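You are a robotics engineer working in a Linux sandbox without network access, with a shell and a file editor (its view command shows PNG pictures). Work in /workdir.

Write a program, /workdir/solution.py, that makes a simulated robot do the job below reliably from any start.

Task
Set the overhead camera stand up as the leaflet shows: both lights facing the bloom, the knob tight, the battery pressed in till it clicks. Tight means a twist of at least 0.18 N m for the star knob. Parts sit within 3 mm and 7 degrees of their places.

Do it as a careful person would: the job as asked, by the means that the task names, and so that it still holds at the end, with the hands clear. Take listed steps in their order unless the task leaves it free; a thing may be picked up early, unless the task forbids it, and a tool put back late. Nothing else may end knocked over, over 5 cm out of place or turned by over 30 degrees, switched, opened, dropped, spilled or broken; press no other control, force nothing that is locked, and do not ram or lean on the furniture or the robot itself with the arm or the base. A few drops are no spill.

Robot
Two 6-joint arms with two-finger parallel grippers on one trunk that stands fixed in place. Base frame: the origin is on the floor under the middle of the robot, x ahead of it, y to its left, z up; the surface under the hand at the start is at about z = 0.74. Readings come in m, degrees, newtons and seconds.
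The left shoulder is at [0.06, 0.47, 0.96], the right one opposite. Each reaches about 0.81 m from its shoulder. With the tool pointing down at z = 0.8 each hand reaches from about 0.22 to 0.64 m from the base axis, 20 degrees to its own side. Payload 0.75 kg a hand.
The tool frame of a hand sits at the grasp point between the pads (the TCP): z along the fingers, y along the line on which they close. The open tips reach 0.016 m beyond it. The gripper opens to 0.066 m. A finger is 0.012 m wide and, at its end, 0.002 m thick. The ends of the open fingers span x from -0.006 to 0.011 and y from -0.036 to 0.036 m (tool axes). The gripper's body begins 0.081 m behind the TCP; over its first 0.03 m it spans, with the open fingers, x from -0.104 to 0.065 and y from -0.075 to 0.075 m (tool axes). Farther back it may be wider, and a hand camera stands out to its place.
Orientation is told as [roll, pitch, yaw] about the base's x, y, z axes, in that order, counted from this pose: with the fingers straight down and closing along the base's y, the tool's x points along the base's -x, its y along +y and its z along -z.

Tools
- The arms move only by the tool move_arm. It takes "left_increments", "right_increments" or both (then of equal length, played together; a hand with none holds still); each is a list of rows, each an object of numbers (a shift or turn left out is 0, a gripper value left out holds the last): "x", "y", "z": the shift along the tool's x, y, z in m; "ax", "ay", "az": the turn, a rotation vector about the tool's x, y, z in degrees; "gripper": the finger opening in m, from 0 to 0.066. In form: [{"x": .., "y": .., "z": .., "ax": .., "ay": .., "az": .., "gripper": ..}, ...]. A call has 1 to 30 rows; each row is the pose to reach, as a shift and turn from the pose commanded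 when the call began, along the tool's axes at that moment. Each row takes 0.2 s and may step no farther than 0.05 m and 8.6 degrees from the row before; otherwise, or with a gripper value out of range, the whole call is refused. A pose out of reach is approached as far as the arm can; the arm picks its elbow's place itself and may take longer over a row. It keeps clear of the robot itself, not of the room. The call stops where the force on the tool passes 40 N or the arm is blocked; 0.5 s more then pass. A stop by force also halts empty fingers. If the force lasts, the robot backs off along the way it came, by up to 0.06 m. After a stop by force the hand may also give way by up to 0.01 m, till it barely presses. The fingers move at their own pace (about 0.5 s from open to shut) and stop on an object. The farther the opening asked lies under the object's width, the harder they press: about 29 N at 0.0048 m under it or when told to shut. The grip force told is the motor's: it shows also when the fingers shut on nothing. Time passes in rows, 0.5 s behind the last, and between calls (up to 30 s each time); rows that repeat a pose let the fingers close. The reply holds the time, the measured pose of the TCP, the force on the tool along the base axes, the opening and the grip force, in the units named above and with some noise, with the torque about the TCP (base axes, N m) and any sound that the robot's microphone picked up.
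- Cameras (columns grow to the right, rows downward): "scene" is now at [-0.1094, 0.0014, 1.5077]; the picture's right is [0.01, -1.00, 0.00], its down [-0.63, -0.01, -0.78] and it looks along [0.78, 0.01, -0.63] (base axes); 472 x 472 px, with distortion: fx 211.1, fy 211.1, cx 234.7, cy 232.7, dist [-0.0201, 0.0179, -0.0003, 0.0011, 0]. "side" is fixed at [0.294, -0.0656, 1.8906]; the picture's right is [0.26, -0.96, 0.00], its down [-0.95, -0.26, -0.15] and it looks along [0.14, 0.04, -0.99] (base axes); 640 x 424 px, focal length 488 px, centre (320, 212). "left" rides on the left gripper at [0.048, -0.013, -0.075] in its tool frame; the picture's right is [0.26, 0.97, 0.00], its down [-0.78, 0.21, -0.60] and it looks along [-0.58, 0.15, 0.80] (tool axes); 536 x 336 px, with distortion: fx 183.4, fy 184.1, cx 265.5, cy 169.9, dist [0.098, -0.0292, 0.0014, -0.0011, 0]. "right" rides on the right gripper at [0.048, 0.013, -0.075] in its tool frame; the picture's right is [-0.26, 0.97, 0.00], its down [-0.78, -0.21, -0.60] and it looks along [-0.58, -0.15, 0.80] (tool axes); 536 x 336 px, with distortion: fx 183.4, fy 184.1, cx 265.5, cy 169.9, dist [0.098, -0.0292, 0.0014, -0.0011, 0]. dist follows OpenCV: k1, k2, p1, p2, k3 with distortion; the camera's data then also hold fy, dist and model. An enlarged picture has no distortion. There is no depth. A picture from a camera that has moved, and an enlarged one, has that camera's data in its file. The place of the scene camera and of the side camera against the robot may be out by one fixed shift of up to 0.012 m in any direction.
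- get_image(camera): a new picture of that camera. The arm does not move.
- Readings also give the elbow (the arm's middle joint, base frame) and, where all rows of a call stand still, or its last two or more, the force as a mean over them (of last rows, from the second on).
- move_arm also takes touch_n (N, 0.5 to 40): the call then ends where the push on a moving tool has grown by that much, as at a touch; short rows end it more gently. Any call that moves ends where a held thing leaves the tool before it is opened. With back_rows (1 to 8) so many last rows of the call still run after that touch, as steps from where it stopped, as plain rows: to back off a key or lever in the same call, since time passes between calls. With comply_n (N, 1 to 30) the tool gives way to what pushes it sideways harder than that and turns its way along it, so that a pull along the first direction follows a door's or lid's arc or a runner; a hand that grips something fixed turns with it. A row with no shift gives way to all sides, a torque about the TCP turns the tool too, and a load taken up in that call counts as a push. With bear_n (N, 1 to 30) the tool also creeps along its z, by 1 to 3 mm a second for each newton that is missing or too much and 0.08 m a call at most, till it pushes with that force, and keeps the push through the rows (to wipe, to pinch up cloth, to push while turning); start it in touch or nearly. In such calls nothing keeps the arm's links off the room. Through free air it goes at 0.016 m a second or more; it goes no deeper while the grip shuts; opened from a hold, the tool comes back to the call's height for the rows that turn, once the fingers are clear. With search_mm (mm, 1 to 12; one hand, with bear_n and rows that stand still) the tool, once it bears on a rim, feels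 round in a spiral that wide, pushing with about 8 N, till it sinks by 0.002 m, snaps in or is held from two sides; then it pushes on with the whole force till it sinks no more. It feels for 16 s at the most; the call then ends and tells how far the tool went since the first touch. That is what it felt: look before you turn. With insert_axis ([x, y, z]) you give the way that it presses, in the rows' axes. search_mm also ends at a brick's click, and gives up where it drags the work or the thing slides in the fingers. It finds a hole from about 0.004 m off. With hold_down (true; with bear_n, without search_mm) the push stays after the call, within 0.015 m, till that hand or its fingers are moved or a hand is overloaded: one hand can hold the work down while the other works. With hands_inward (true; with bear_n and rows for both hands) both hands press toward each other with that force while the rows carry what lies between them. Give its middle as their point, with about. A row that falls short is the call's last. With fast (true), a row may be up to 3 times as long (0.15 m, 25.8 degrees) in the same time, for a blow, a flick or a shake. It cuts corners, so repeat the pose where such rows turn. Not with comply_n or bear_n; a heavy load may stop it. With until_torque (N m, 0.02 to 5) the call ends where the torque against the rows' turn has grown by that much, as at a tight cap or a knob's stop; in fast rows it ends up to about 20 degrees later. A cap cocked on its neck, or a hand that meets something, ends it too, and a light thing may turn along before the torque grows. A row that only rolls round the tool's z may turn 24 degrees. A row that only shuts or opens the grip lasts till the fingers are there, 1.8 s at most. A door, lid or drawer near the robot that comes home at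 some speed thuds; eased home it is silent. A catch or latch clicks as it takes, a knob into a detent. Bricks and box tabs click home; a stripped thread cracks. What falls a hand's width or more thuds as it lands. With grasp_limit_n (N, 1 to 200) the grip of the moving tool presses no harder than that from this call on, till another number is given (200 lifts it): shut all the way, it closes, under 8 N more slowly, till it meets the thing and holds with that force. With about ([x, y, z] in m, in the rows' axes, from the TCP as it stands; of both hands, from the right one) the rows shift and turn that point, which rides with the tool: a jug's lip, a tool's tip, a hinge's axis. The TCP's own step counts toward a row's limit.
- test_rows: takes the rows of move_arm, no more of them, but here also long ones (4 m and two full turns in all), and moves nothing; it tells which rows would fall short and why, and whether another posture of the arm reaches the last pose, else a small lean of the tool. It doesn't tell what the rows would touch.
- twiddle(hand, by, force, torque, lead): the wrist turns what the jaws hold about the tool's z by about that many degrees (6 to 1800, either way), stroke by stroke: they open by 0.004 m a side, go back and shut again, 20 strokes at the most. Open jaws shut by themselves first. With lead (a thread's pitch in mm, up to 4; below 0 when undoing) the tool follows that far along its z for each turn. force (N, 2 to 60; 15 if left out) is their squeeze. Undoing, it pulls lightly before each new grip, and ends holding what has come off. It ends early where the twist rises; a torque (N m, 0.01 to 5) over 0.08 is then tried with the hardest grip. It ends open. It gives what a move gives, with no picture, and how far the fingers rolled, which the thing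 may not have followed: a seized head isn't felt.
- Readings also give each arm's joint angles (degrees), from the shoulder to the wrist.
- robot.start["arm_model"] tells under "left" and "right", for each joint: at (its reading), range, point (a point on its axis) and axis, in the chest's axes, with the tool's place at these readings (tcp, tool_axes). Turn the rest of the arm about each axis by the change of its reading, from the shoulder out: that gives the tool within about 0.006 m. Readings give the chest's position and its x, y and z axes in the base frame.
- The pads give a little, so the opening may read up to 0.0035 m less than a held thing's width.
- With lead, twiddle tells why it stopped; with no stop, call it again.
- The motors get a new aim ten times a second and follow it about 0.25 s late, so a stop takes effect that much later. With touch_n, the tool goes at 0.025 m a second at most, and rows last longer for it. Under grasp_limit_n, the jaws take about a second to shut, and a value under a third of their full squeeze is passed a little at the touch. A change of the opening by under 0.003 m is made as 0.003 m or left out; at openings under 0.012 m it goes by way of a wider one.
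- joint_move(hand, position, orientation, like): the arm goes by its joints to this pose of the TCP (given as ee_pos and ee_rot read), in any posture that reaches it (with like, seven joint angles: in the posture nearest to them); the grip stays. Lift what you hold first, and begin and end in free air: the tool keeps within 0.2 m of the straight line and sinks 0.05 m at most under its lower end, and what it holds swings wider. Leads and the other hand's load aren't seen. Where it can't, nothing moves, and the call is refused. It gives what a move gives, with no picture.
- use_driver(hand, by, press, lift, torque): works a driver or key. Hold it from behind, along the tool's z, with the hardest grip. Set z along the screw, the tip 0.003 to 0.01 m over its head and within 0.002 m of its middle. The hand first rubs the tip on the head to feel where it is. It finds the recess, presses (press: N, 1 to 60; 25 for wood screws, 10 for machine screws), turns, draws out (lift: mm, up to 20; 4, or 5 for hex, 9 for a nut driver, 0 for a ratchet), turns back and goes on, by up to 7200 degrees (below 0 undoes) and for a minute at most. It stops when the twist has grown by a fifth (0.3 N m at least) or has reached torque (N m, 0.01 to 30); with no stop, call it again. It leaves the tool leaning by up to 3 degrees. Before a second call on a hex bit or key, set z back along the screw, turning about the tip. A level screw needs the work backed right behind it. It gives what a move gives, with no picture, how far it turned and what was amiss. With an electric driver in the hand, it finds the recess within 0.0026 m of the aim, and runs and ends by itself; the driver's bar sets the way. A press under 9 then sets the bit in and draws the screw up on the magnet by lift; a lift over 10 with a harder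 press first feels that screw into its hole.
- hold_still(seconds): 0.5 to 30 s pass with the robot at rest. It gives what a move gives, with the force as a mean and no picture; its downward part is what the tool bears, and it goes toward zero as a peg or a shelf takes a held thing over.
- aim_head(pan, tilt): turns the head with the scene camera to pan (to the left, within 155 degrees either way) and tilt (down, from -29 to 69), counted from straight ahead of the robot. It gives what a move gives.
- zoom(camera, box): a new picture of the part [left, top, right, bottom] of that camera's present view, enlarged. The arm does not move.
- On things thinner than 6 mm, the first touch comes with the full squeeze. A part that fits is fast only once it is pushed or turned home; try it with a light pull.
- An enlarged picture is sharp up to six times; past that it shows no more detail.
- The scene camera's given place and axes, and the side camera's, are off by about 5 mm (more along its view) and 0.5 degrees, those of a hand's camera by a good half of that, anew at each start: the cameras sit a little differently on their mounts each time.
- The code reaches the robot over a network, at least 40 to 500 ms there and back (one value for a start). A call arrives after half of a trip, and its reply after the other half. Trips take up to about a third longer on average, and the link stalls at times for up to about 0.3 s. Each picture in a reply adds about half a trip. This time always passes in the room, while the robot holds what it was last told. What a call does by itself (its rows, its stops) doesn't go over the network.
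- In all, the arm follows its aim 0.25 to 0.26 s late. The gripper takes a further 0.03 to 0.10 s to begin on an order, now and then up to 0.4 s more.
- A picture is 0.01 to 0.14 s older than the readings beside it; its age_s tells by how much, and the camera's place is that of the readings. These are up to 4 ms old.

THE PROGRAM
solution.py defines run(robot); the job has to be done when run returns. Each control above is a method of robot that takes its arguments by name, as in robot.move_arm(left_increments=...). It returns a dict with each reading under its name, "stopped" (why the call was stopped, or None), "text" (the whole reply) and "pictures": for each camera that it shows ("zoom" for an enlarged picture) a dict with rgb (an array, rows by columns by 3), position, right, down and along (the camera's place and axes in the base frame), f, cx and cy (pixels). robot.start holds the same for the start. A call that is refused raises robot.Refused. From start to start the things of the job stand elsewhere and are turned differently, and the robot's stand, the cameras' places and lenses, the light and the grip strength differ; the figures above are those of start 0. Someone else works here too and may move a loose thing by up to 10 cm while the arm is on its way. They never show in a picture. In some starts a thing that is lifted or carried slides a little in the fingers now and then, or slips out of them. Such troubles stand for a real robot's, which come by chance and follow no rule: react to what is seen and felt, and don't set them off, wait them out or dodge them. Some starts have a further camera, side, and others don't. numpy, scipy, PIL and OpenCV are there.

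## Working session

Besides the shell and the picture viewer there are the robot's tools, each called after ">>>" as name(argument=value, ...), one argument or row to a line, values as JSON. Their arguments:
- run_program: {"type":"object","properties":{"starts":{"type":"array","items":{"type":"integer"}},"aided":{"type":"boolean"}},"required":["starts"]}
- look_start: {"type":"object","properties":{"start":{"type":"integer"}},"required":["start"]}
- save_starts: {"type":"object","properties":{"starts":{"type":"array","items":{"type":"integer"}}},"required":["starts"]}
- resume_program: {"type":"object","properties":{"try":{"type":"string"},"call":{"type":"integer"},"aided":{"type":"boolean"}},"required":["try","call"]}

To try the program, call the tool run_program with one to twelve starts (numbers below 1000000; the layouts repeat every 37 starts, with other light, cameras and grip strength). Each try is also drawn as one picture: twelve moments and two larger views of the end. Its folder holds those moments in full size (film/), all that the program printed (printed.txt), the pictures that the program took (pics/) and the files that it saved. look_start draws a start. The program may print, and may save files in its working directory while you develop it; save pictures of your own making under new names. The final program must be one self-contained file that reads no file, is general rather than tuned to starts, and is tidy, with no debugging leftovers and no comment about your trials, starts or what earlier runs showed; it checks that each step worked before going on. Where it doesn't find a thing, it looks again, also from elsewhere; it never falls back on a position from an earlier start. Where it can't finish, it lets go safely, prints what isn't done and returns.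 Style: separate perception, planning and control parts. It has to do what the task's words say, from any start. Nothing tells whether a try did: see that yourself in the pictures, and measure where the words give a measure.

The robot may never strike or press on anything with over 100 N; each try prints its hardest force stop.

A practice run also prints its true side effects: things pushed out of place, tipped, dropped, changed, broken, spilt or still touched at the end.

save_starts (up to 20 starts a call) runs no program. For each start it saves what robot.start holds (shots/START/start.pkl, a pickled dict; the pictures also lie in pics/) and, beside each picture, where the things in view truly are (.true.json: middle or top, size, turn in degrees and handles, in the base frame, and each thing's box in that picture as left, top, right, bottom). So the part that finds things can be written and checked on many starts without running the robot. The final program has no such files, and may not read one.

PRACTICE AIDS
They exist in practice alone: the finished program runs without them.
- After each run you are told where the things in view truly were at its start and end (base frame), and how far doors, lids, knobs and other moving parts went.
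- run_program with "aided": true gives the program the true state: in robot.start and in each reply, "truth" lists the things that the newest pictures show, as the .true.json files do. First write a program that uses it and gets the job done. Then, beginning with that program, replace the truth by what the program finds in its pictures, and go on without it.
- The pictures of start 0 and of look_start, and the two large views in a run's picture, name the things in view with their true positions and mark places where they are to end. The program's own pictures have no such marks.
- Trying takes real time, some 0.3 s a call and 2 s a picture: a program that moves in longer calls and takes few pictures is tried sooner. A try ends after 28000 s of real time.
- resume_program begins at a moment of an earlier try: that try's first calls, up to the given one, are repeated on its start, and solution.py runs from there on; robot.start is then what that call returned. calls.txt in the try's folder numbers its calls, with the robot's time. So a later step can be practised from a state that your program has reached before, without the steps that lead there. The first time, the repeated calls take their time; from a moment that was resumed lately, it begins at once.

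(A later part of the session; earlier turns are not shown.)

```bash
cd /workdir && ls && wc -l src/*.py && cat dev/whole.py && cat dev/trial.py && ls runs | tail
```

```text
dev
pics
runs
shots
solution.py
src
start0
tab.py
   137 src/a_geometry.py
   237 src/b_shapes.py
   255 src/c_kit.py
   262 src/d_vision.py
   349 src/e_search.py
   197 src/f_arm_model.py
   386 src/g_planning.py
   172 src/h_control.py
   121 src/i_eyes.py
   308 src/j_skills.py
   136 src/k_job.py
  2560 total
import sys; sys.path.insert(0,'/workdir/dev')
from trial import *
RESUME=None
def run(robot):
    robot=Rec(robot)
    try: go(robot)
    except Exception: L(traceback.format_exc(limit=-4))
def go(robot):
    if RESUME: w=restore(robot,RESUME); j=Job(w); j.calibrated=True
    else:
        w=Worker(robot); j=Job(w)
        for a in w.arms.values(): a.sync()
    j.PATIENCE=3
    if not any(s.part for s in w.bench.steps):
        if not j.persist(j.get_ready): return
        dump(w,'base')
    for i,s in enumerate(w.bench.steps):
        if s.done: continue
        if not j.persist(j.do,s): return
        dump(w,f's{i}')
    w.park()
"""dev wrapper: runs the src with logging hooks"""
import glob,sys,time,pickle,traceback,os,functools as _ft
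sys.path.insert(0,'/workdir/dev')
for _f in sorted(glob.glob('/workdir/src/[a-z]_*.py')): exec(compile(open(_f).read(),_f,'exec'))
from mont import mont,label
from kin import short
LONG=dict(base='base',plinth='plinth',bloom='bloom',light='light',col='column',boom='boom',knob='knob',cw='counterweight',cam='camera',bat='battery',mic='microphone',B1='parts board',B2='gear board')
np.set_printoptions(precision=1,suppress=True,linewidth=220)
K6=np.array([1e3]*3+[57.3]*3)
class G: n=0; t=0; log=None; truth={}; t0=time.time(); pic=0; job=None; last=None
def L(*a):
    if G.log is None: G.log=open('log.txt','w')
    print(f'{G.n:4d} {time.time()-G.t0:4.0f}s',*a,file=G.log,flush=True)
class Rec:
    def __init__(s,robot): s.r=robot; s.start=robot.start; s.Refused=robot.Refused; s.calls=open('moves.txt','w')
    def __getattr__(s,name):
        f=getattr(s.r,name)
        def call(**k):
            try: r=f(**k)
            except s.Refused as e: L('REFUSED',name,str(e)[:200]); raise
            G.n+=1
            for t in r.get('truth',[]):
                n=LONG.get(short.get(t['name']))
                if n: G.truth[n]=[u for u in G.truth.get(n,[]) if n=='light' and u[1]==G.n]+[(t,G.n)]
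            if 'left_ee_pos' in r:
                G.last=r; h=k.get('hand') or ('left' if 'left_increments' in k else 'right')
                extra=[l for l in r['text'].split('\n') if l and not l.startswith(('t:','left_','right_','chest','head',"left joints","right joints"))]
                if extra: L('  !',' '.join(extra)[:230])
                print(G.n,r['t'],name,h,len(k.get(h+'_increments',[])),{a:b for a,b in k.items() if a not in('left_increments','right_increments','position','orientation','like','hand')},r[h+'_ee_pos'],r[h+'_force'],r[h+'_torque'],r[h+'_finger_gap'],r[h+'_grip_force'],file=s.calls,flush=True)
            return r
        return call
def tr(thing):
    c=G.truth.get(thing.name)
    if not c or thing.pose is None: return ''
    t,n=min(c,key=lambda u:norm(thing.middle-u[0]['centre']))
    return f'[err {(thing.middle-t["centre"])*1e3} tilt {np.arccos(np.clip(thing.pose[2,2],-1,1))/DEG:.0f}/{t["tilt"]}{" old" if G.n-n>6 else ""}]'
def draw(view,items,others=()):
    im=(255*(view.rgb/255.)**0.7).astype('u1')
    for k,(shape,pose) in enumerate(items):
        m=EdgeMatch(view,shape,pose,list(others)+items[:k]+items[k+1:],3)
        for u,v in m.pixels: cv2.circle(im,(int(round(u*16)),int(round(v*16))),11,((0,255,0),(255,0,255),(0,255,255))[k],-1,cv2.LINE_AA,4)
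    return im
def save(tag,ims):
    os.makedirs('v',exist_ok=True); ims=[cv2.resize(i,(i.shape[1]*336//i.shape[0],336)) for i in ims]
    cv2.imwrite(f'v/{G.n:04d}_{tag}.jpg',label(np.hstack(ims),f'{G.n} {tag}')[...,::-1],[1,88])
def hook(owner,name,before=None,after=None):
    f=owner[name] if isinstance(owner,dict) else getattr(owner,name)
    @_ft.wraps(f)
    def g(*a,**k):
        c=before(*a,**k) if before else None; t=time.time(); r=f(*a,**k); G.dt=time.time()-t
        if after: after(r,c,*a,**k)
        return r
    if isinstance(owner,dict): owner[name]=g
    else: setattr(owner,name,g)
def _fe(r,c,views,guesses,others=(),*a,**k): G.fits=(views,r,others)
hook(globals(),'fit_edges',None,_fe)
hook(Evidence,'merit',None,lambda r,c,s,fit:G.__dict__.get('ms',[]).append((r,G.fits)))
def _r0(*a,**k): G.ms=[]
def _refit(r,c,s,views,guesses,*a,**k):
    m,G.fits=G.ms[0]; b=max(G.ms,key=lambda e:e[0]); n=len(G.ms)
    if b[0]>m+0.15: m,G.fits=b
    G.ms=[]; r=f'{m:.2f}'+('' if r else ' FAIL')+(' REGAIN' if n>1 else '')
    _,fits,others=G.fits; th=list(guesses)
    L('   refit',sys._getframe(2).f_code.co_name,r,*[f'| {t.name} s{f.support:.2f} n{f.count} d{offset(frame(g.pose[:3,:3],apply(g.pose,t.shape.middle)),frame(f.pose[:3,:3],apply(f.pose,t.shape.middle)))*K6}' for t,f,g in zip(th,fits,guesses.values())],tr(th[0]))
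    save(th[0].name.replace(' ',''),[draw(v,[(f.shape,f.pose) for f in fits],others) for v in views[:3]])
hook(Eyes,'refit',_r0,_refit)
def _fp(r,c,views,thing,bench,near=None,*a,**k):
    if near is None: G.searched=getattr(G,'searched',[])+[f'{thing.name[:4]}{r[1]:.1f}']; return
    if r[0] is None: L('   find',thing.name,'NONE'); save('none',[v.rgb for v in views]); return
    T=Thing(thing.name,r[0].pose); L('   find',thing.name,f'{r[1]:.2f} s{r[0].support:.2f} moved {(T.middle-near)*1e3} {G.dt:.1f}s',tr(T)); save('find_'+thing.name,[draw(v,[(T.shape,T.pose)]) for v in views[:3]])
hook(globals(),'find_part',None,_fp)
def _fps(r,c,view,bench,parts):
    L('survey',f'front {bench.front:.3f} wall {bench.wall:.2f}',f'base {bench["base"].pose[:2,3]*1e3} {heading(bench["base"].pose)/DEG:.0f}',[p.name for p in parts if p.pose is None],*getattr(G,'searched',[]),f'{G.dt:.0f}s'); G.searched=[]
    im=(255*(view.rgb/255.)**0.7).astype('u1')
    for t in bench.things():
        for u,v in EdgeMatch(view,t.shape,t.pose,(),3).pixels: cv2.circle(im,(int(u),int(v)),1,(0,255,0),-1)
    os.makedirs('v',exist_ok=True); cv2.imwrite(f'v/{G.n:04d}_survey.jpg',im[...,::-1])
hook(globals(),'find_parts',None,_fps)
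def _ss(r,c,s,cal,camera,slab):
    v,f,o=G.fits; f=f[0]; e=cal._error(cal.values,*cal.sightings[-1]) if len(cal.sightings)>c else None; cal._hand_out(); G.cal=cal
    G.cl=getattr(G,'cl',[])+[f'{camera[0]}{slab.name[0]}{f.support*10:.0f}'+('-' if e is None else f'/{(e**2).mean():.1f}')]
    if e is None or (e**2).mean()>6: save('cal',[draw(v[0],[(f.shape,f.pose)],o)])
hook(Eyes,'sight_slab',lambda s,cal,*a:len(cal.sightings),_ss)
def _cal(r,c,s):
    cal=G.cal; L('calibrated',r,' '.join(G.cl),'| final',' '.join(f'{(cal._error(cal.values,*x)**2).mean():.1f}' for x in cal.sightings)); G.cl=[]; cal._hand_out()
    for h in HANDS: L('   ',h,cal.values[cal.FIELDS[h]]/np.r_[[DEG]*6,[MM]*3,[DEG]*3,[MM]*3,[DEG]*2])
    L('    scene',cal.scene_error*K6,*[tr(t) for t in s.bench.slabs.values()])
hook(Worker,'calibrate',None,_cal)
def _plan(r,c,s):
    if r is None: L(' plan',s.part.name,'NONE',len(s.openings),f'{G.dt:.1f}s'); return
    g=r.grip.tool; tl=lambda P:f'{np.arccos(min(1,-(P@g)[2,2]))/DEG:.0f}'
    L(' plan',s.part.name,'held' if s.holder else '',r.arm.hand,f'cost {r.cost:.1f} last {r.last} w{r.grip.width*1e3:.0f} tip {apply(g,FINGERTIP)*1e3} tilts {tl(r.start)}>{tl(r.end)} open {r.opening*1e3:.0f},{r.end_opening*1e3:.0f} to {r.end[:3,3]*1e3} st {len(s.stations)} chk {len(s.openings)} {G.dt:.1f}s')
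hook(Transfer,'plan',None,_plan)
hook(Room,'route',None,lambda r,c,s,arm,goal:G.dt>1.5 and L('   route',len(r),f'{G.dt:.1f}s'))
hook(Room,'lookout',None,lambda r,c,*a,**k:(G.dt>1.5 or r is None) and L('   lookout',r is not None,f'{G.dt:.1f}s'))
hook(Worker,'take_hold',None,lambda r,c,s,arm,th,g,o:L('  hold',th.name,f'gap {arm.gap*1e3:.1f}/{g.width*1e3:.0f}',offset(th.pose@g.tool,arm.pose)*K6))
hook(Worker,'drag_base',lambda s,arm,g,goal:L(' drag',arm.hand,f'w{g.width*1e3:.0f} tilt {np.arccos(-g.tool[2,2])/DEG:.0f}',offset(s.bench['base'].pose,goal)*K6),None)
def _mj(r,c,s,arm,step,*a,**k):
    p=arm.load or step.part; T=p.kind.like(step.target,p.pose); f=np.array(p.kind.foot,float)
    L('  joint',p.name,(apply(p.pose,f)-apply(T,f))@step.target[:3,:3]*1e3,offset(T,p.pose)[3:]/DEG,f'entry {p.kind.entry*1e3:.0f} gap {arm.gap*1e3:.1f}')
hook(Eyes,'measure_joint',None,_mj)
_print=print
def print(*a,**k):
    if 'file' in k: _print(*a,**k)
    else: L('**',*a)
hook(globals(),'plan_slide',None,lambda r,c,room,fixed,*a:L(' slide',len(r),r[-1][:2,3]*1e3,f'{heading(r[-1])/DEG:.0f} awk {awkwardness(r[[0,-1]],room)} {G.dt:.0f}s'))
hook(Job,'do',lambda s,step:L('== step',step.name),None)
def dump(w,name):
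    r=w.eyes.robot; w.eyes.robot=None
    for a in w.arms.values(): a.robot=None
    pickle.dump((G.n,{h:{k:v for k,v in a.__dict__.items()} for h,a in w.arms.items()},w.bench,w.eyes.lenses,w.eyes.scene_error),open(name+'.pkl','wb')); w.eyes.robot=r
    for a in w.arms.values(): a.robot=r
    L('== saved',name)
def restore(robot,path):
    G.n,arms,bench,lenses,err=pickle.load(open(path,'rb')); w=Worker.__new__(Worker); w.arms={}
    for h,d in arms.items(): a=w.arms[h]=Arm.__new__(Arm); a.__dict__.update(d); a.robot=robot
    w.bench=bench; w.room=Room(bench,w.arms); w.eyes=Eyes.__new__(Eyes); w.eyes.__dict__.update(robot=robot,arms=w.arms,bench=bench,lenses=lenses,scene_error=err)
    return w
017_start4
018_start22
018_start9
019_start22
019_start9
020_start22
020_start9
021_start9
022_start22
022_start9
```

```bash
cd /workdir && cat src/k_job.py src/j_skills.py
```

```text
# ======================================================================================================================
# The job
# ======================================================================================================================

class Job:
    """Works through the leaflet. Whenever something goes wrong, it takes stock and tries again."""

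    PATIENCE = 8

    def __init__(self, worker):
        self.worker, self.arms, self.bench, self.room, self.eyes = worker, worker.arms, worker.bench, worker.room, worker.eyes
        self.calibrated = False
        self.failed_grips = {part: [] for part in self.bench.parts}

    def run(self):
        """Says whether the whole job got done."""
        return self.persist(self.get_ready) and all(self.persist(self.do, step) for step in self.bench.steps)

    def persist(self, task, *arguments):
        for attempt in range(self.PATIENCE):
            try:
                if attempt:
                    self.take_stock()
                task(*arguments)
                return True
            except Setback as setback:
                print(f'Setback: {setback}.')
        return False

    # ---- knowing where things are

    def survey(self):
        """Finds the slabs and all loose parts with the head's camera, the arms being out of the way."""
        self.worker.park()
        for pan in (0, 20, -20):
            self.eyes.aim_head(pan)
            view = self.eyes.overview()
            if find_slabs(view, self.bench):
                find_table(view, self.bench)
                find_parts(view, self.bench, [part for part in self.bench.parts if not part.parent])
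                return
        raise Setback('the base or a board does not show')

    def take_stock(self):
        """Empties the hands and looks at everything anew."""
        for arm in self.arms.values():
            if arm.load and arm.gap < 3 * MM:
                arm.load.pose = None
                arm.carry(None)
            if not arm.load:
                self.worker.withdraw(arm)
        for arm in self.arms.values():
            if arm.load:
                self.set_aside(arm.load)
        self.survey()

    def get_ready(self):
        if not self.calibrated:
            self.survey()
            self.calibrated = self.worker.calibrate()
            if not self.calibrated:
                raise Setback('the cameras disagree')
            self.survey()
        self.position_base()

    def position_base(self):
        """Slides the base to where the arms can work on it, taking loose parts out of its way first."""
        base = self.bench['base']
        for attempt in range(12):
            movable = [part for part in self.bench.loose() if self.bench.ground(part.middle, -0.02) < TABLE + BOARD_HEIGHT / 1.5]
            fixed = self.bench.things([base, *self.bench.riders(base), *movable])
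            path = plan_slide(self.room, fixed, 0.8 + 0.3 * attempt)
            if len(path) == 1:
                return
            swept = apply_all(path, base.shape.cloud[::4]).reshape(-1, 3)
            for part in movable:
                if plate_distance(path, footprints([part])).min() < 0.015:
                    self.set_aside(part, swept)
            self.worker.drag_base(*plan_drag(self.room, path, fixed + movable))
            self.survey()

    # ---- the leaflet's steps

    def carry(self, part, goal=None, keep_off=np.zeros((0, 3))):
        """Picks a part up, unless it is in a hand, and gives the carry that is to follow."""
        if all(arm.load is not part for arm in self.arms.values()):
            self.worker.examine(part)
            move = Transfer(self.room, part, goal, keep_off, shun=self.failed_grips[part]).plan()
            if move is None:
                raise Setback(f'there is no way to grip the {part.name}')
            self.failed_grips[part].append((move.arm.hand, move.start @ move.grip.tool))
            self.worker.pick(part, move)
        move = Transfer(self.room, part, goal, keep_off).plan() or Transfer(self.room, part).plan()
        if move is None:
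            raise Setback(f'there is no room to put the {part.name} down')
        return move

    def set_aside(self, part, keep_off=np.zeros((0, 3))):
        self.worker.put_down(self.carry(part, keep_off=keep_off))

    def choose(self, step):
        """The part to use for a step."""
        spare = [part for part in self.bench.parts if part.name == step.name and not part.parent]
        if all(part.pose is None for part in spare):
            self.worker.hunt(spare[0])
        return max((part for part in spare if part.pose is not None), key=lambda part: part.pose[2, 2])

    def do(self, step):
        if not step.part:
            part = self.choose(step)
            for _ in range(5):
                move = self.carry(part, step.target)
                if move.last and part.kind.same(move.end, step.target, 1 * MM, 1 * DEG):
                    break
                self.worker.put_down(move)
            else:
                raise Setback(f'the {part.name} cannot be turned the right way')
            self.worker.fit(step, move)
        if step.kind.screwed:
            self.worker.screw(step)
            boom = next(other for other in self.bench.steps if other.name == 'boom')
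            self.bench.shift(boom.part, boom.target)
            step.part.pose = step.target
        elif step.kind.proud and not self.worker.press(step):
            raise Setback(f'the {step.name} does not click')
        step.done = True


def run(robot):
    worker = Worker(robot)
    for arm in worker.arms.values():
        arm.sync()
    Job(worker).run()
    worker.park()


# ======================================================================================================================
# Control: the things a pair of hands can do
# ======================================================================================================================

class Worker:
    """Looks, picks, puts down, fits, screws, presses and slides. A skill that goes wrong raises a Setback."""

    def __init__(self, robot):
        self.arms = {hand: Arm(robot, hand) for hand in HANDS}
        self.bench = Bench()
        self.room = Room(self.bench, self.arms)
        self.eyes = Eyes(robot, self.arms, self.bench)

    # ---- getting about and looking

    def go(self, arm, goal):
        """Takes an arm to joint angles, or its tool to a pose, by a free route."""
        q = goal if goal.ndim == 1 else arm.chain.solve(goal, 5 * DEG)
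        if q is None:
            raise Setback(f'the {arm.hand} hand cannot reach its goal')
        arm.glide(self.room.route(arm, q), 0.7 if arm.load else 1)

    def park(self, *arms):
        for arm in arms or sorted(self.arms.values(), key=lambda arm: -arm.pose[2, 3]):
            if np.abs(arm.q - arm.rest).max() > 8 * DEG:
                self.go(arm, arm.rest)
            if not arm.load and arm.opening < OPEN:
                arm.grip(OPEN)

    def withdraw(self, arm):
        """Draws an empty hand straight back if it is close to anything."""
        if clearance(arm.bodies(), self.room.obstacles(arm)) < 0.02 and arm.chain.solve(backed(arm.pose, 0.04), 8 * DEG) is not None:
            if 3 * MM < arm.gap > arm.opening + 1 * MM:
                arm.grip(arm.gap + 10 * MM)
            arm.straight(backed(arm.pose, 0.04), pace=6 * MM)

    def partner(self, arm):
        return self.arms[other_hand(arm.hand)]

    def nearest_arm(self, point):
        return min(self.arms.values(), key=lambda arm: norm(point - arm.chain.shoulder))

    def calibrate(self):
        """Looks at the slabs from many sides, to learn where the hands and the cameras truly are; says if that worked."""
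        calibration = Calibration({hand: arm.chain for hand, arm in self.arms.items()}, self.bench)
        for slab in self.bench.slabs.values():
            self.eyes.sight_slab(calibration, 'scene', slab)
        for arm in self.arms.values():
            board = min((self.bench[name] for name in BOARDS), key=lambda slab: norm(slab.middle - arm.chain.shoulder))
            visited = [arm.q]

            def taste(angles, sights):
                novelty = np.min([norm((angles - q) * (1, 1, 1, 1, 1.5, 0.6), axis=1) for q in visited], axis=0)
                return 6 * ramp(sights[:, 2], 0.72, 0.4) - 1.5 * np.minimum(novelty, 1.6) + 0.6 * norm((angles - arm.q) * TRAVEL, axis=1)

            for i, slab in enumerate([self.bench['base']] * 3 + [board] * 6 + [self.bench['base']] * 4):
                q = self.room.lookout(arm, slab.middle[None], 0.26 if i < 4 else 0.22, taste, but=[slab])
                if q is not None:
                    self.go(arm, q)
                    visited.append(q)
                    self.eyes.sight_slab(calibration, arm.hand, slab)
            self.park(arm)
        return all(calibration.agreeing(hand) >= 8 for hand in HANDS)

    def examine(self, part):
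        """Looks at a part and at the loose parts next to it from three sides, to find just how they lie."""
        arm, sights = self.nearest_arm(part.middle), []
        self.park(self.partner(arm))
        near = [other for other in self.bench.neighbours(part, part.pose, Shape.NEAR) if not other.examined]
        views = {thing: [] for thing in [part, *near]}

        def taste(angles, ways):
            alike = np.max([ways @ sight for sight in sights] or [0 * ways[:, 0]], axis=0)
            return 3 * np.abs(ways[:, 2] - 0.75) + 4 * ramp(alike, 0.55, 1) + 1.5 * norm((angles - arm.q) * TRAVEL, axis=1)

        for _ in range(3):
            arm.opening = OPEN
            q = self.room.lookout(arm, apply(part.pose, part.shape.skin[::40]), 0.09 + 0.7 * part.shape.radius, taste, but=[part])
            if q is not None:
                self.go(arm, q)
                sights.append(unit(arm.chain.camera(arm.q)[:3, 3] - part.middle))
            for thing, seen in views.items():
                seen.append(self.eyes.look('scene' if q is None else arm.hand, thing.middle, 2 * thing.shape.radius + 0.05, 0.4))
        for thing in [*near, part]:
            fit, merit = find_part(views[thing], thing, self.bench, thing.middle)
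            if merit > 0.3 and norm(apply(fit.pose, thing.shape.middle) - thing.middle) < 0.035:
                thing.pose, thing.examined = fit.pose, True
            elif thing is part:
                part.mirages, part.pose = (*part.mirages, part.middle), None
                raise Setback(f'the {part.name} is not where it was')

    def hunt(self, part):
        """Searches the table for a part with the hands' cameras, patch by patch."""
        for y, x in itertools.product((0, -0.25, -0.5, 0.25, 0.5), (0.36, 0.6)):
            point = np.array([x, y, TABLE])
            arm = self.nearest_arm(point)
            self.park(self.partner(arm))
            q = self.room.lookout(arm, point[None], 0.2, lambda angles, ways: -4 * ways[:, 2] + norm((angles - arm.q) * TRAVEL, axis=1))
            if q is not None:
                self.go(arm, q)
                fit, merit = find_part([self.eyes.look(arm.hand, point, 0.32)], part, self.bench, point, 0.22)
                if merit > 0.3:
                    part.pose = fit.pose
                    return
        raise Setback(f'the {part.name} is nowhere to be seen')

    # ---- picking and putting down

    def take_hold(self, arm, thing, grip, opening):
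        """Brings the open fingers round a thing, watching it on the way, and shuts them."""
        self.park(self.partner(arm))
        arm.opening = opening
        self.go(arm, backed(thing.pose @ grip.tool, APPROACH))
        for distance in (18 * MM, 0):
            if not self.eyes.watch(arm, thing):
                raise Setback(f'the {thing.name} is not where it was')
            arm.straight(backed(thing.pose @ grip.tool, distance), pace=8 * MM if distance else 4 * MM)
        arm.settle(thing.pose @ grip.tool, FINGERTIP, 1 * MM, 3)
        arm.grip(0, thing.kind.squeeze)
        if not 0.88 * grip.width - 2 * MM < arm.gap < grip.width + (6 if thing.shape.ragged else 2.5) * MM:
            self.let_go(arm, opening)
            raise Setback(f'the fingers did not close on the {thing.name} as they should')

    def let_go(self, arm, opening):
        arm.relax()
        arm.carry(None)
        arm.grip(opening)
        arm.straight(backed(arm.pose, APPROACH - 5 * MM), pace=6 * MM)

    def pick(self, part, move):
        arm, part.pose = move.arm, move.start
        self.take_hold(arm, part, move.grip, move.opening)
        part.pose, part.examined, width = arm.pose @ inv(move.grip.tool), False, arm.gap
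        arm.carry(part)
        arm.straight(moved(arm.pose, (part.kind.entry + LIFT) * EZ), pace=5 * MM)
        if arm.gap < width - 4 * MM or not self.eyes.measure_load(arm):
            raise Setback(f'the {part.name} did not come along')

    def put_down(self, move):
        arm, part = move.arm, move.arm.load
        self.go(arm, moved(move.end, LIFT * EZ) @ inv(arm.held))
        self.eyes.measure_load(arm)
        arm.straight(moved(move.end, 4 * MM * EZ) @ inv(arm.held), pace=5 * MM)
        arm.straight(moved(move.end, -1.5 * MM * EZ) @ inv(arm.held), pace=2 * MM, learn=False)
        self.let_go(arm, move.end_opening)
        part.pose = move.end

    # ---- fitting

    def post_observer(self, arm, step, tool, sights):
        """Brings the other hand's camera to where it sees the joint from a new side; gives the cameras to use."""
        observer, kind = self.partner(arm), step.kind
        mouth = apply(step.target, kind.foot + (kind.entry + 3 * MM) * EZ)
        angles = arm.chain.solve_all(np.array([tool, backed(tool, APPROACH), moved(tool, kind.entry * EZ)]), 8 * DEG)
        keep_off = [body for q in angles if not np.isnan(q[0]) for body in arm.chain.bodies(q, OPEN)]
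        if kind.screwed:
            keep_off += [(hand_with(OPEN), tool @ frame(rz(turn))) for turn in np.arange(12) * np.pi / 6]
        last, weight = (sights[-1], 3) if sights else (arm.chain.camera(arm.q)[:3, 3] - mouth, 1.2)

        def taste(angles, ways):
            alike = np.abs(unit(ways * (1, 1, 0)) @ unit(last * (1, 1, 0)))
            return 3 * np.abs(ways[:, 2] - 0.35) + weight * alike + 0.7 * norm((angles - observer.q) * TRAVEL, axis=1)

        points = mouth + np.array([EX, EY, -EX, -EY, EZ]) * 6 * MM
        q = self.room.lookout(observer, points, 0.16 if kind.screwed else 0.12, taste, keep_off, [arm.load])
        if q is None:
            self.park(observer)
            return [arm.hand, 'scene']
        self.go(observer, q)
        sights.append(observer.chain.camera(observer.q)[:3, 3] - mouth)
        return [arm.hand, observer.hand, 'scene']

    def fit(self, step, move):
        """Lines the held part up over its place by sight, eases it in, pushes it home, lets go and sees that it is there."""
        arm, part, kind, sights = move.arm, move.arm.load, step.kind, []

        def tool(height, aside=np.zeros(3)):
            return moved(kind.like(step.target, move.end), height * step.target[:3, 2] + aside) @ inv(arm.held)

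        def measure(first=False):
            if not self.eyes.measure_joint(arm, step, cameras, first):
                arm.straight(moved(arm.pose, LIFT * EZ), learn=False)
                raise Setback(f'the {part.name} does not show in the fingers')

        self.go(arm, tool(kind.entry + LIFT))
        cameras = self.post_observer(arm, step, tool(kind.proud), sights)
        measure(first=True)
        for attempt in range(12):
            if attempt % 3 == 0:
                arm.straight(tool(kind.entry + 5 * MM), pace=5 * MM, learn=attempt == 0)
                if attempt or part.shape.ragged:
                    cameras = self.post_observer(arm, step, tool(kind.proud), sights)
                measure()
            aside = step.target[:3, :3] @ rz(2.4 * attempt)[:, 0] * 0.35 * MM * np.sqrt(max(attempt - 2, 0))
            arm.straight(tool(kind.entry + 2 * MM, aside), pace=2 * MM, learn=attempt == 0)
            arm.settle(tool(kind.entry + 2 * MM, aside), apply(arm.held, np.array(kind.foot)), 0.45 * MM)
            arm.straight(tool(kind.entry - 5 * MM, aside), pace=1 * MM, learn=False)
            if step.miss(part.pose)[2] > kind.entry - 3 * MM:
                self.stir(arm, tool(kind.entry - 4 * MM, aside), 1.2 * MM)
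            measure()
            if step.miss(part.pose)[2] < kind.entry - 2.5 * MM and norm(step.miss(part.pose)[:2]) < 2.5 * MM:
                break
        else:
            arm.straight(moved(arm.pose, LIFT * EZ), learn=False)
            raise Setback(f'the {part.name} does not go in')
        depth = 6 * MM if kind.screwed else kind.proud
        for push in (2 * MM, 5 * MM, 9 * MM):
            arm.straight(tool(depth - push), pace=2 * MM, learn=False)
            if step.miss(part.pose)[2] < depth + 1 * MM:
                break
            self.stir(arm, tool(depth - push), 1.5 * MM)
        if kind.screwed:
            arm.relax()
            arm.roll(160 * DEG - arm.q[5], 15 * DEG, bear_n=5)
        step.assign(part)
        self.let_go(arm, move.end_opening)
        part.pose = kind.like(part.pose, step.target)
        self.check(step, arm, cameras, depth + 5 * MM)

    def check(self, step, arm, cameras, height):
        """Sees that a part is in its place, or no more than a height above it."""
        part = step.part
        shows = self.eyes.measure_joint(arm, step, cameras)
        miss = step.miss(part.pose)
        if not shows or norm(miss[:2]) > 3 * MM or miss[2] > height or step.kind.gap(part.pose, step.target)[1] > 9 * DEG:
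            step.assign(None)
            raise Setback(f'the {part.name} is not in its place')

    @staticmethod
    def stir(arm, tool, radius):
        """Moves the tool round a pose in a small level spiral, out and back."""
        turns = np.arange(1, 25) * np.pi / 4
        arm.trace([moved(tool, rz(turn)[:, 0] * radius * np.sin(turn / 6) ** 2) for turn in turns], learn=False)

    def screw(self, step):
        """Turns the knob down stroke by stroke, and then tightens it."""
        arm, knob, tip, opening = self.nearest_arm(step.part.middle), step.part, FINGERTIP * EZ, 0.046
        height = np.clip(step.miss(knob.pose)[2], 0, 7 * MM)

        def tool(above):
            """The tool on the knob's axis, rolled as it is now."""
            axes = swing(arm.pose[:3, 2], -step.target[:3, 2]) @ arm.pose[:3, :3]
            return frame(axes, apply(step.target, (above + 15 * MM) * EZ) - axes @ tip)

        self.park(self.partner(arm))
        arm.opening = opening
        self.go(arm, tool(height + 0.03))
        arm.roll(-60 * DEG * int((arm.q[5] + 170 * DEG) / (60 * DEG)), 23 * DEG)
        for _ in range(14):
            arm.straight(tool(height), pace=3 * MM)
            arm.settle(tool(height), tip, 0.8 * MM, 3)
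            arm.grip(0, 12)
            if arm.gap < 0.026:
                break
            stopped = arm.roll(min(300 * DEG, 150 * DEG - arm.q[5]), 15 * DEG, until_torque=0.12)
            if stopped and height < 2.5 * MM and self.tighten(arm):
                self.let_go(arm, opening)
                return
            height = max(height - 0.85 * MM, 0)
            arm.grip(opening)
            arm.roll(-60 * DEG * int((arm.q[5] + 170 * DEG) / (60 * DEG)), 23 * DEG)
        self.let_go(arm, opening)
        self.check(step, arm, [arm.hand, 'scene'], 7 * MM)
        raise Setback('the knob does not get tight')

    @staticmethod
    def tighten(arm):
        arm.grip(0)
        for _ in range(14):
            arm.roll(1.5 * DEG, 0.6 * DEG)
            if abs(arm.torque @ arm.pose[:3, 2]) > 0.36:
                return True
        return False

    def press(self, step):
        """Presses a part down with the shut fingertips till it clicks; says if it did."""
        part = step.part
        top = np.array([0, 0, part.shape.high[2]])
        arm, home = plan_poke(self.room, apply(step.target, top))
        height = (part.pose[:3, 3] - step.target[:3, 3])[2]
        arm.opening = 0
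        self.go(arm, moved(home, (height + 0.015) * EZ))
        arm.straight(moved(home, (height + 3 * MM) * EZ), pace=4 * MM)
        arm.settle(moved(home, (height + 3 * MM) * EZ), FINGERTIP, 1 * MM)
        clicked = False
        for depth in np.arange(0, 30, 4) * MM:
            arm.straight(moved(home, -depth * EZ), pace=2 * MM, learn=False, touch_n=35)
            clicked = 'click' in arm.reply['text']
            if clicked:
                break
        arm.relax()
        arm.straight(moved(home, 0.035 * EZ), pace=5 * MM, learn=False)
        return clicked

    # ---- sliding the base

    def drag_base(self, arm, grip, goal):
        """Drags the base by a socket, pulling that upward to take some weight off the table."""
        base = self.bench['base']
        self.take_hold(arm, base, grip, grip.width + 16 * MM)
        tools = drag_path(base.pose, goal, grip, 22)[0]
        arm.straight(moved(tools[1], 18 * MM * EZ), pace=3 * MM, learn=False)
        arm.trace(moved(tools[2:], 18 * MM * EZ), learn=False)
        arm.straight(goal @ grip.tool, pace=3 * MM, learn=False)
        self.bench.shift(base, goal)
        self.let_go(arm, grip.width + 22 * MM)
```

>>> run_program(
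  starts=[9,22],
  aided=true,
)

```text
start 9: the program ran to its end; ended at 1795 s after 1041 calls; force stops 0; side effects: none; picture: runs/023_start9/film.png
truly, at the start (base frame, m): camera stand base middle [0.409, 0.078, 0.762], turned 176.0 degrees; turntable plinth middle [0.311, 0.321, 0.768], turned -88.0 degrees; sample bloom middle [0.307, 0.406, 0.769], turned -88.0 degrees; mini panel light middle [0.505, -0.169, 0.791], turned -88.0 degrees; mini panel light middle [0.44, -0.415, 0.748], turned 143.0 degrees; square column middle [0.489, 0.363, 0.845], turned -88.0 degrees; boom arm middle [0.402, 0.48, 0.772], turned -88.0 degrees; counterweight middle [0.441, 0.295, 0.768], turned -40.0 degrees; cube camera middle [0.334, -0.414, 0.763], turned 174.0 degrees; microphone middle [0.389, -0.124, 0.769], turned -89.0 degrees; star knob middle [0.409, 0.541, 0.753], turned 109.0 degrees; camera battery middle [0.494, -0.333, 0.765], turned 39.0 degrees; stand parts board middle [0.407, 0.4, 0.764], turned -88.0 degrees; camera gear board middle [0.437, -0.232, 0.753], turned -88.0 degrees
truly, at the end (base frame, m): camera stand base middle [0.359, 0.034, 0.762], turned -31.0 degrees; turntable plinth middle [0.339, 0.0, 0.76], turned -37.0 degrees; sample bloom middle [0.339, 0.0, 0.781], turned -32.0 degrees; mini panel light middle [0.42, -0.049, 0.799], turned 148.0 degrees; mini panel light middle [0.257, 0.05, 0.799], turned -31.0 degrees; square column middle [0.392, 0.089, 0.837], turned -121.0 degrees; boom arm middle [0.377, 0.064, 0.914], turned -32.0 degrees; counterweight middle [0.421, 0.135, 0.923], turned -67.0 degrees; cube camera middle [0.337, -0.001, 0.919], turned -32.0 degrees; microphone middle [0.419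, -0.506, 0.75], turned -91.0 degrees; star knob middle [0.391, 0.087, 0.926], turned 81.0 degrees; camera battery middle [0.337, -0.001, 0.946], turned 148.0 degrees; camera gear board middle [0.437, -0.232, 0.753], turned -88.0 degrees

start 22: the program ran to its end; ended at 1005 s after 585 calls; force stops 0; side effects: none; picture: runs/023_start22/film.png
truly, at the start (base frame, m): camera stand base middle [0.505, -0.02, 0.762], turned 3.0 degrees; turntable plinth middle [0.349, 0.22, 0.768], turned -96.0 degrees; sample bloom middle [0.358, 0.304, 0.769], turned -96.0 degrees; mini panel light middle [0.525, -0.29, 0.791], turned -90.0 degrees; mini panel light middle [0.523, -0.493, 0.748], turned -156.0 degrees; square column middle [0.532, 0.234, 0.845], turned -96.0 degrees; boom arm middle [0.439, 0.404, 0.772], turned 60.0 degrees; counterweight middle [0.599, 0.169, 0.759], turned -48.0 degrees; cube camera middle [0.424, -0.514, 0.763], turned -100.0 degrees; microphone middle [0.336, -0.49, 0.75], turned -102.0 degrees; star knob middle [0.418, 0.299, 0.771], turned 101.0 degrees; camera battery middle [0.279, -0.295, 0.747], turned 19.0 degrees; camera gear board middle [0.455, -0.35, 0.753], turned -90.0 degrees; stand parts board middle [0.457, 0.283, 0.764], turned -96.0 degrees
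truly, at the end (base frame, m): camera stand base middle [0.383, -0.001, 0.762], turned -20.0 degrees; turntable plinth middle [0.369, -0.039, 0.76], turned -149.0 degrees; sample bloom middle [0.369, -0.04, 0.781], turned 154.0 degrees; mini panel light middle [0.458, -0.072, 0.799], turned 160.0 degrees; mini panel light middle [0.28, -0.005, 0.799], turned -20.0 degrees; square column middle [0.405, 0.059, 0.837], turned -110.0 degrees; boom arm middle [0.394, 0.031, 0.912], turned -20.0 degrees; counterweight middle [0.599, 0.169, 0.759], turned -47.0 degrees; cube camera middle [0.424, -0.514, 0.763], turned -100.0 degrees; microphone middle [0.336, -0.49, 0.75], turned -102.0 degrees; star knob middle [0.404, 0.057, 0.931], turned -64.0 degrees; camera battery middle [0.279, -0.295, 0.747], turned 19.0 degrees; stand parts board middle [0.456, 0.284, 0.764], turned -97.0 degrees
```

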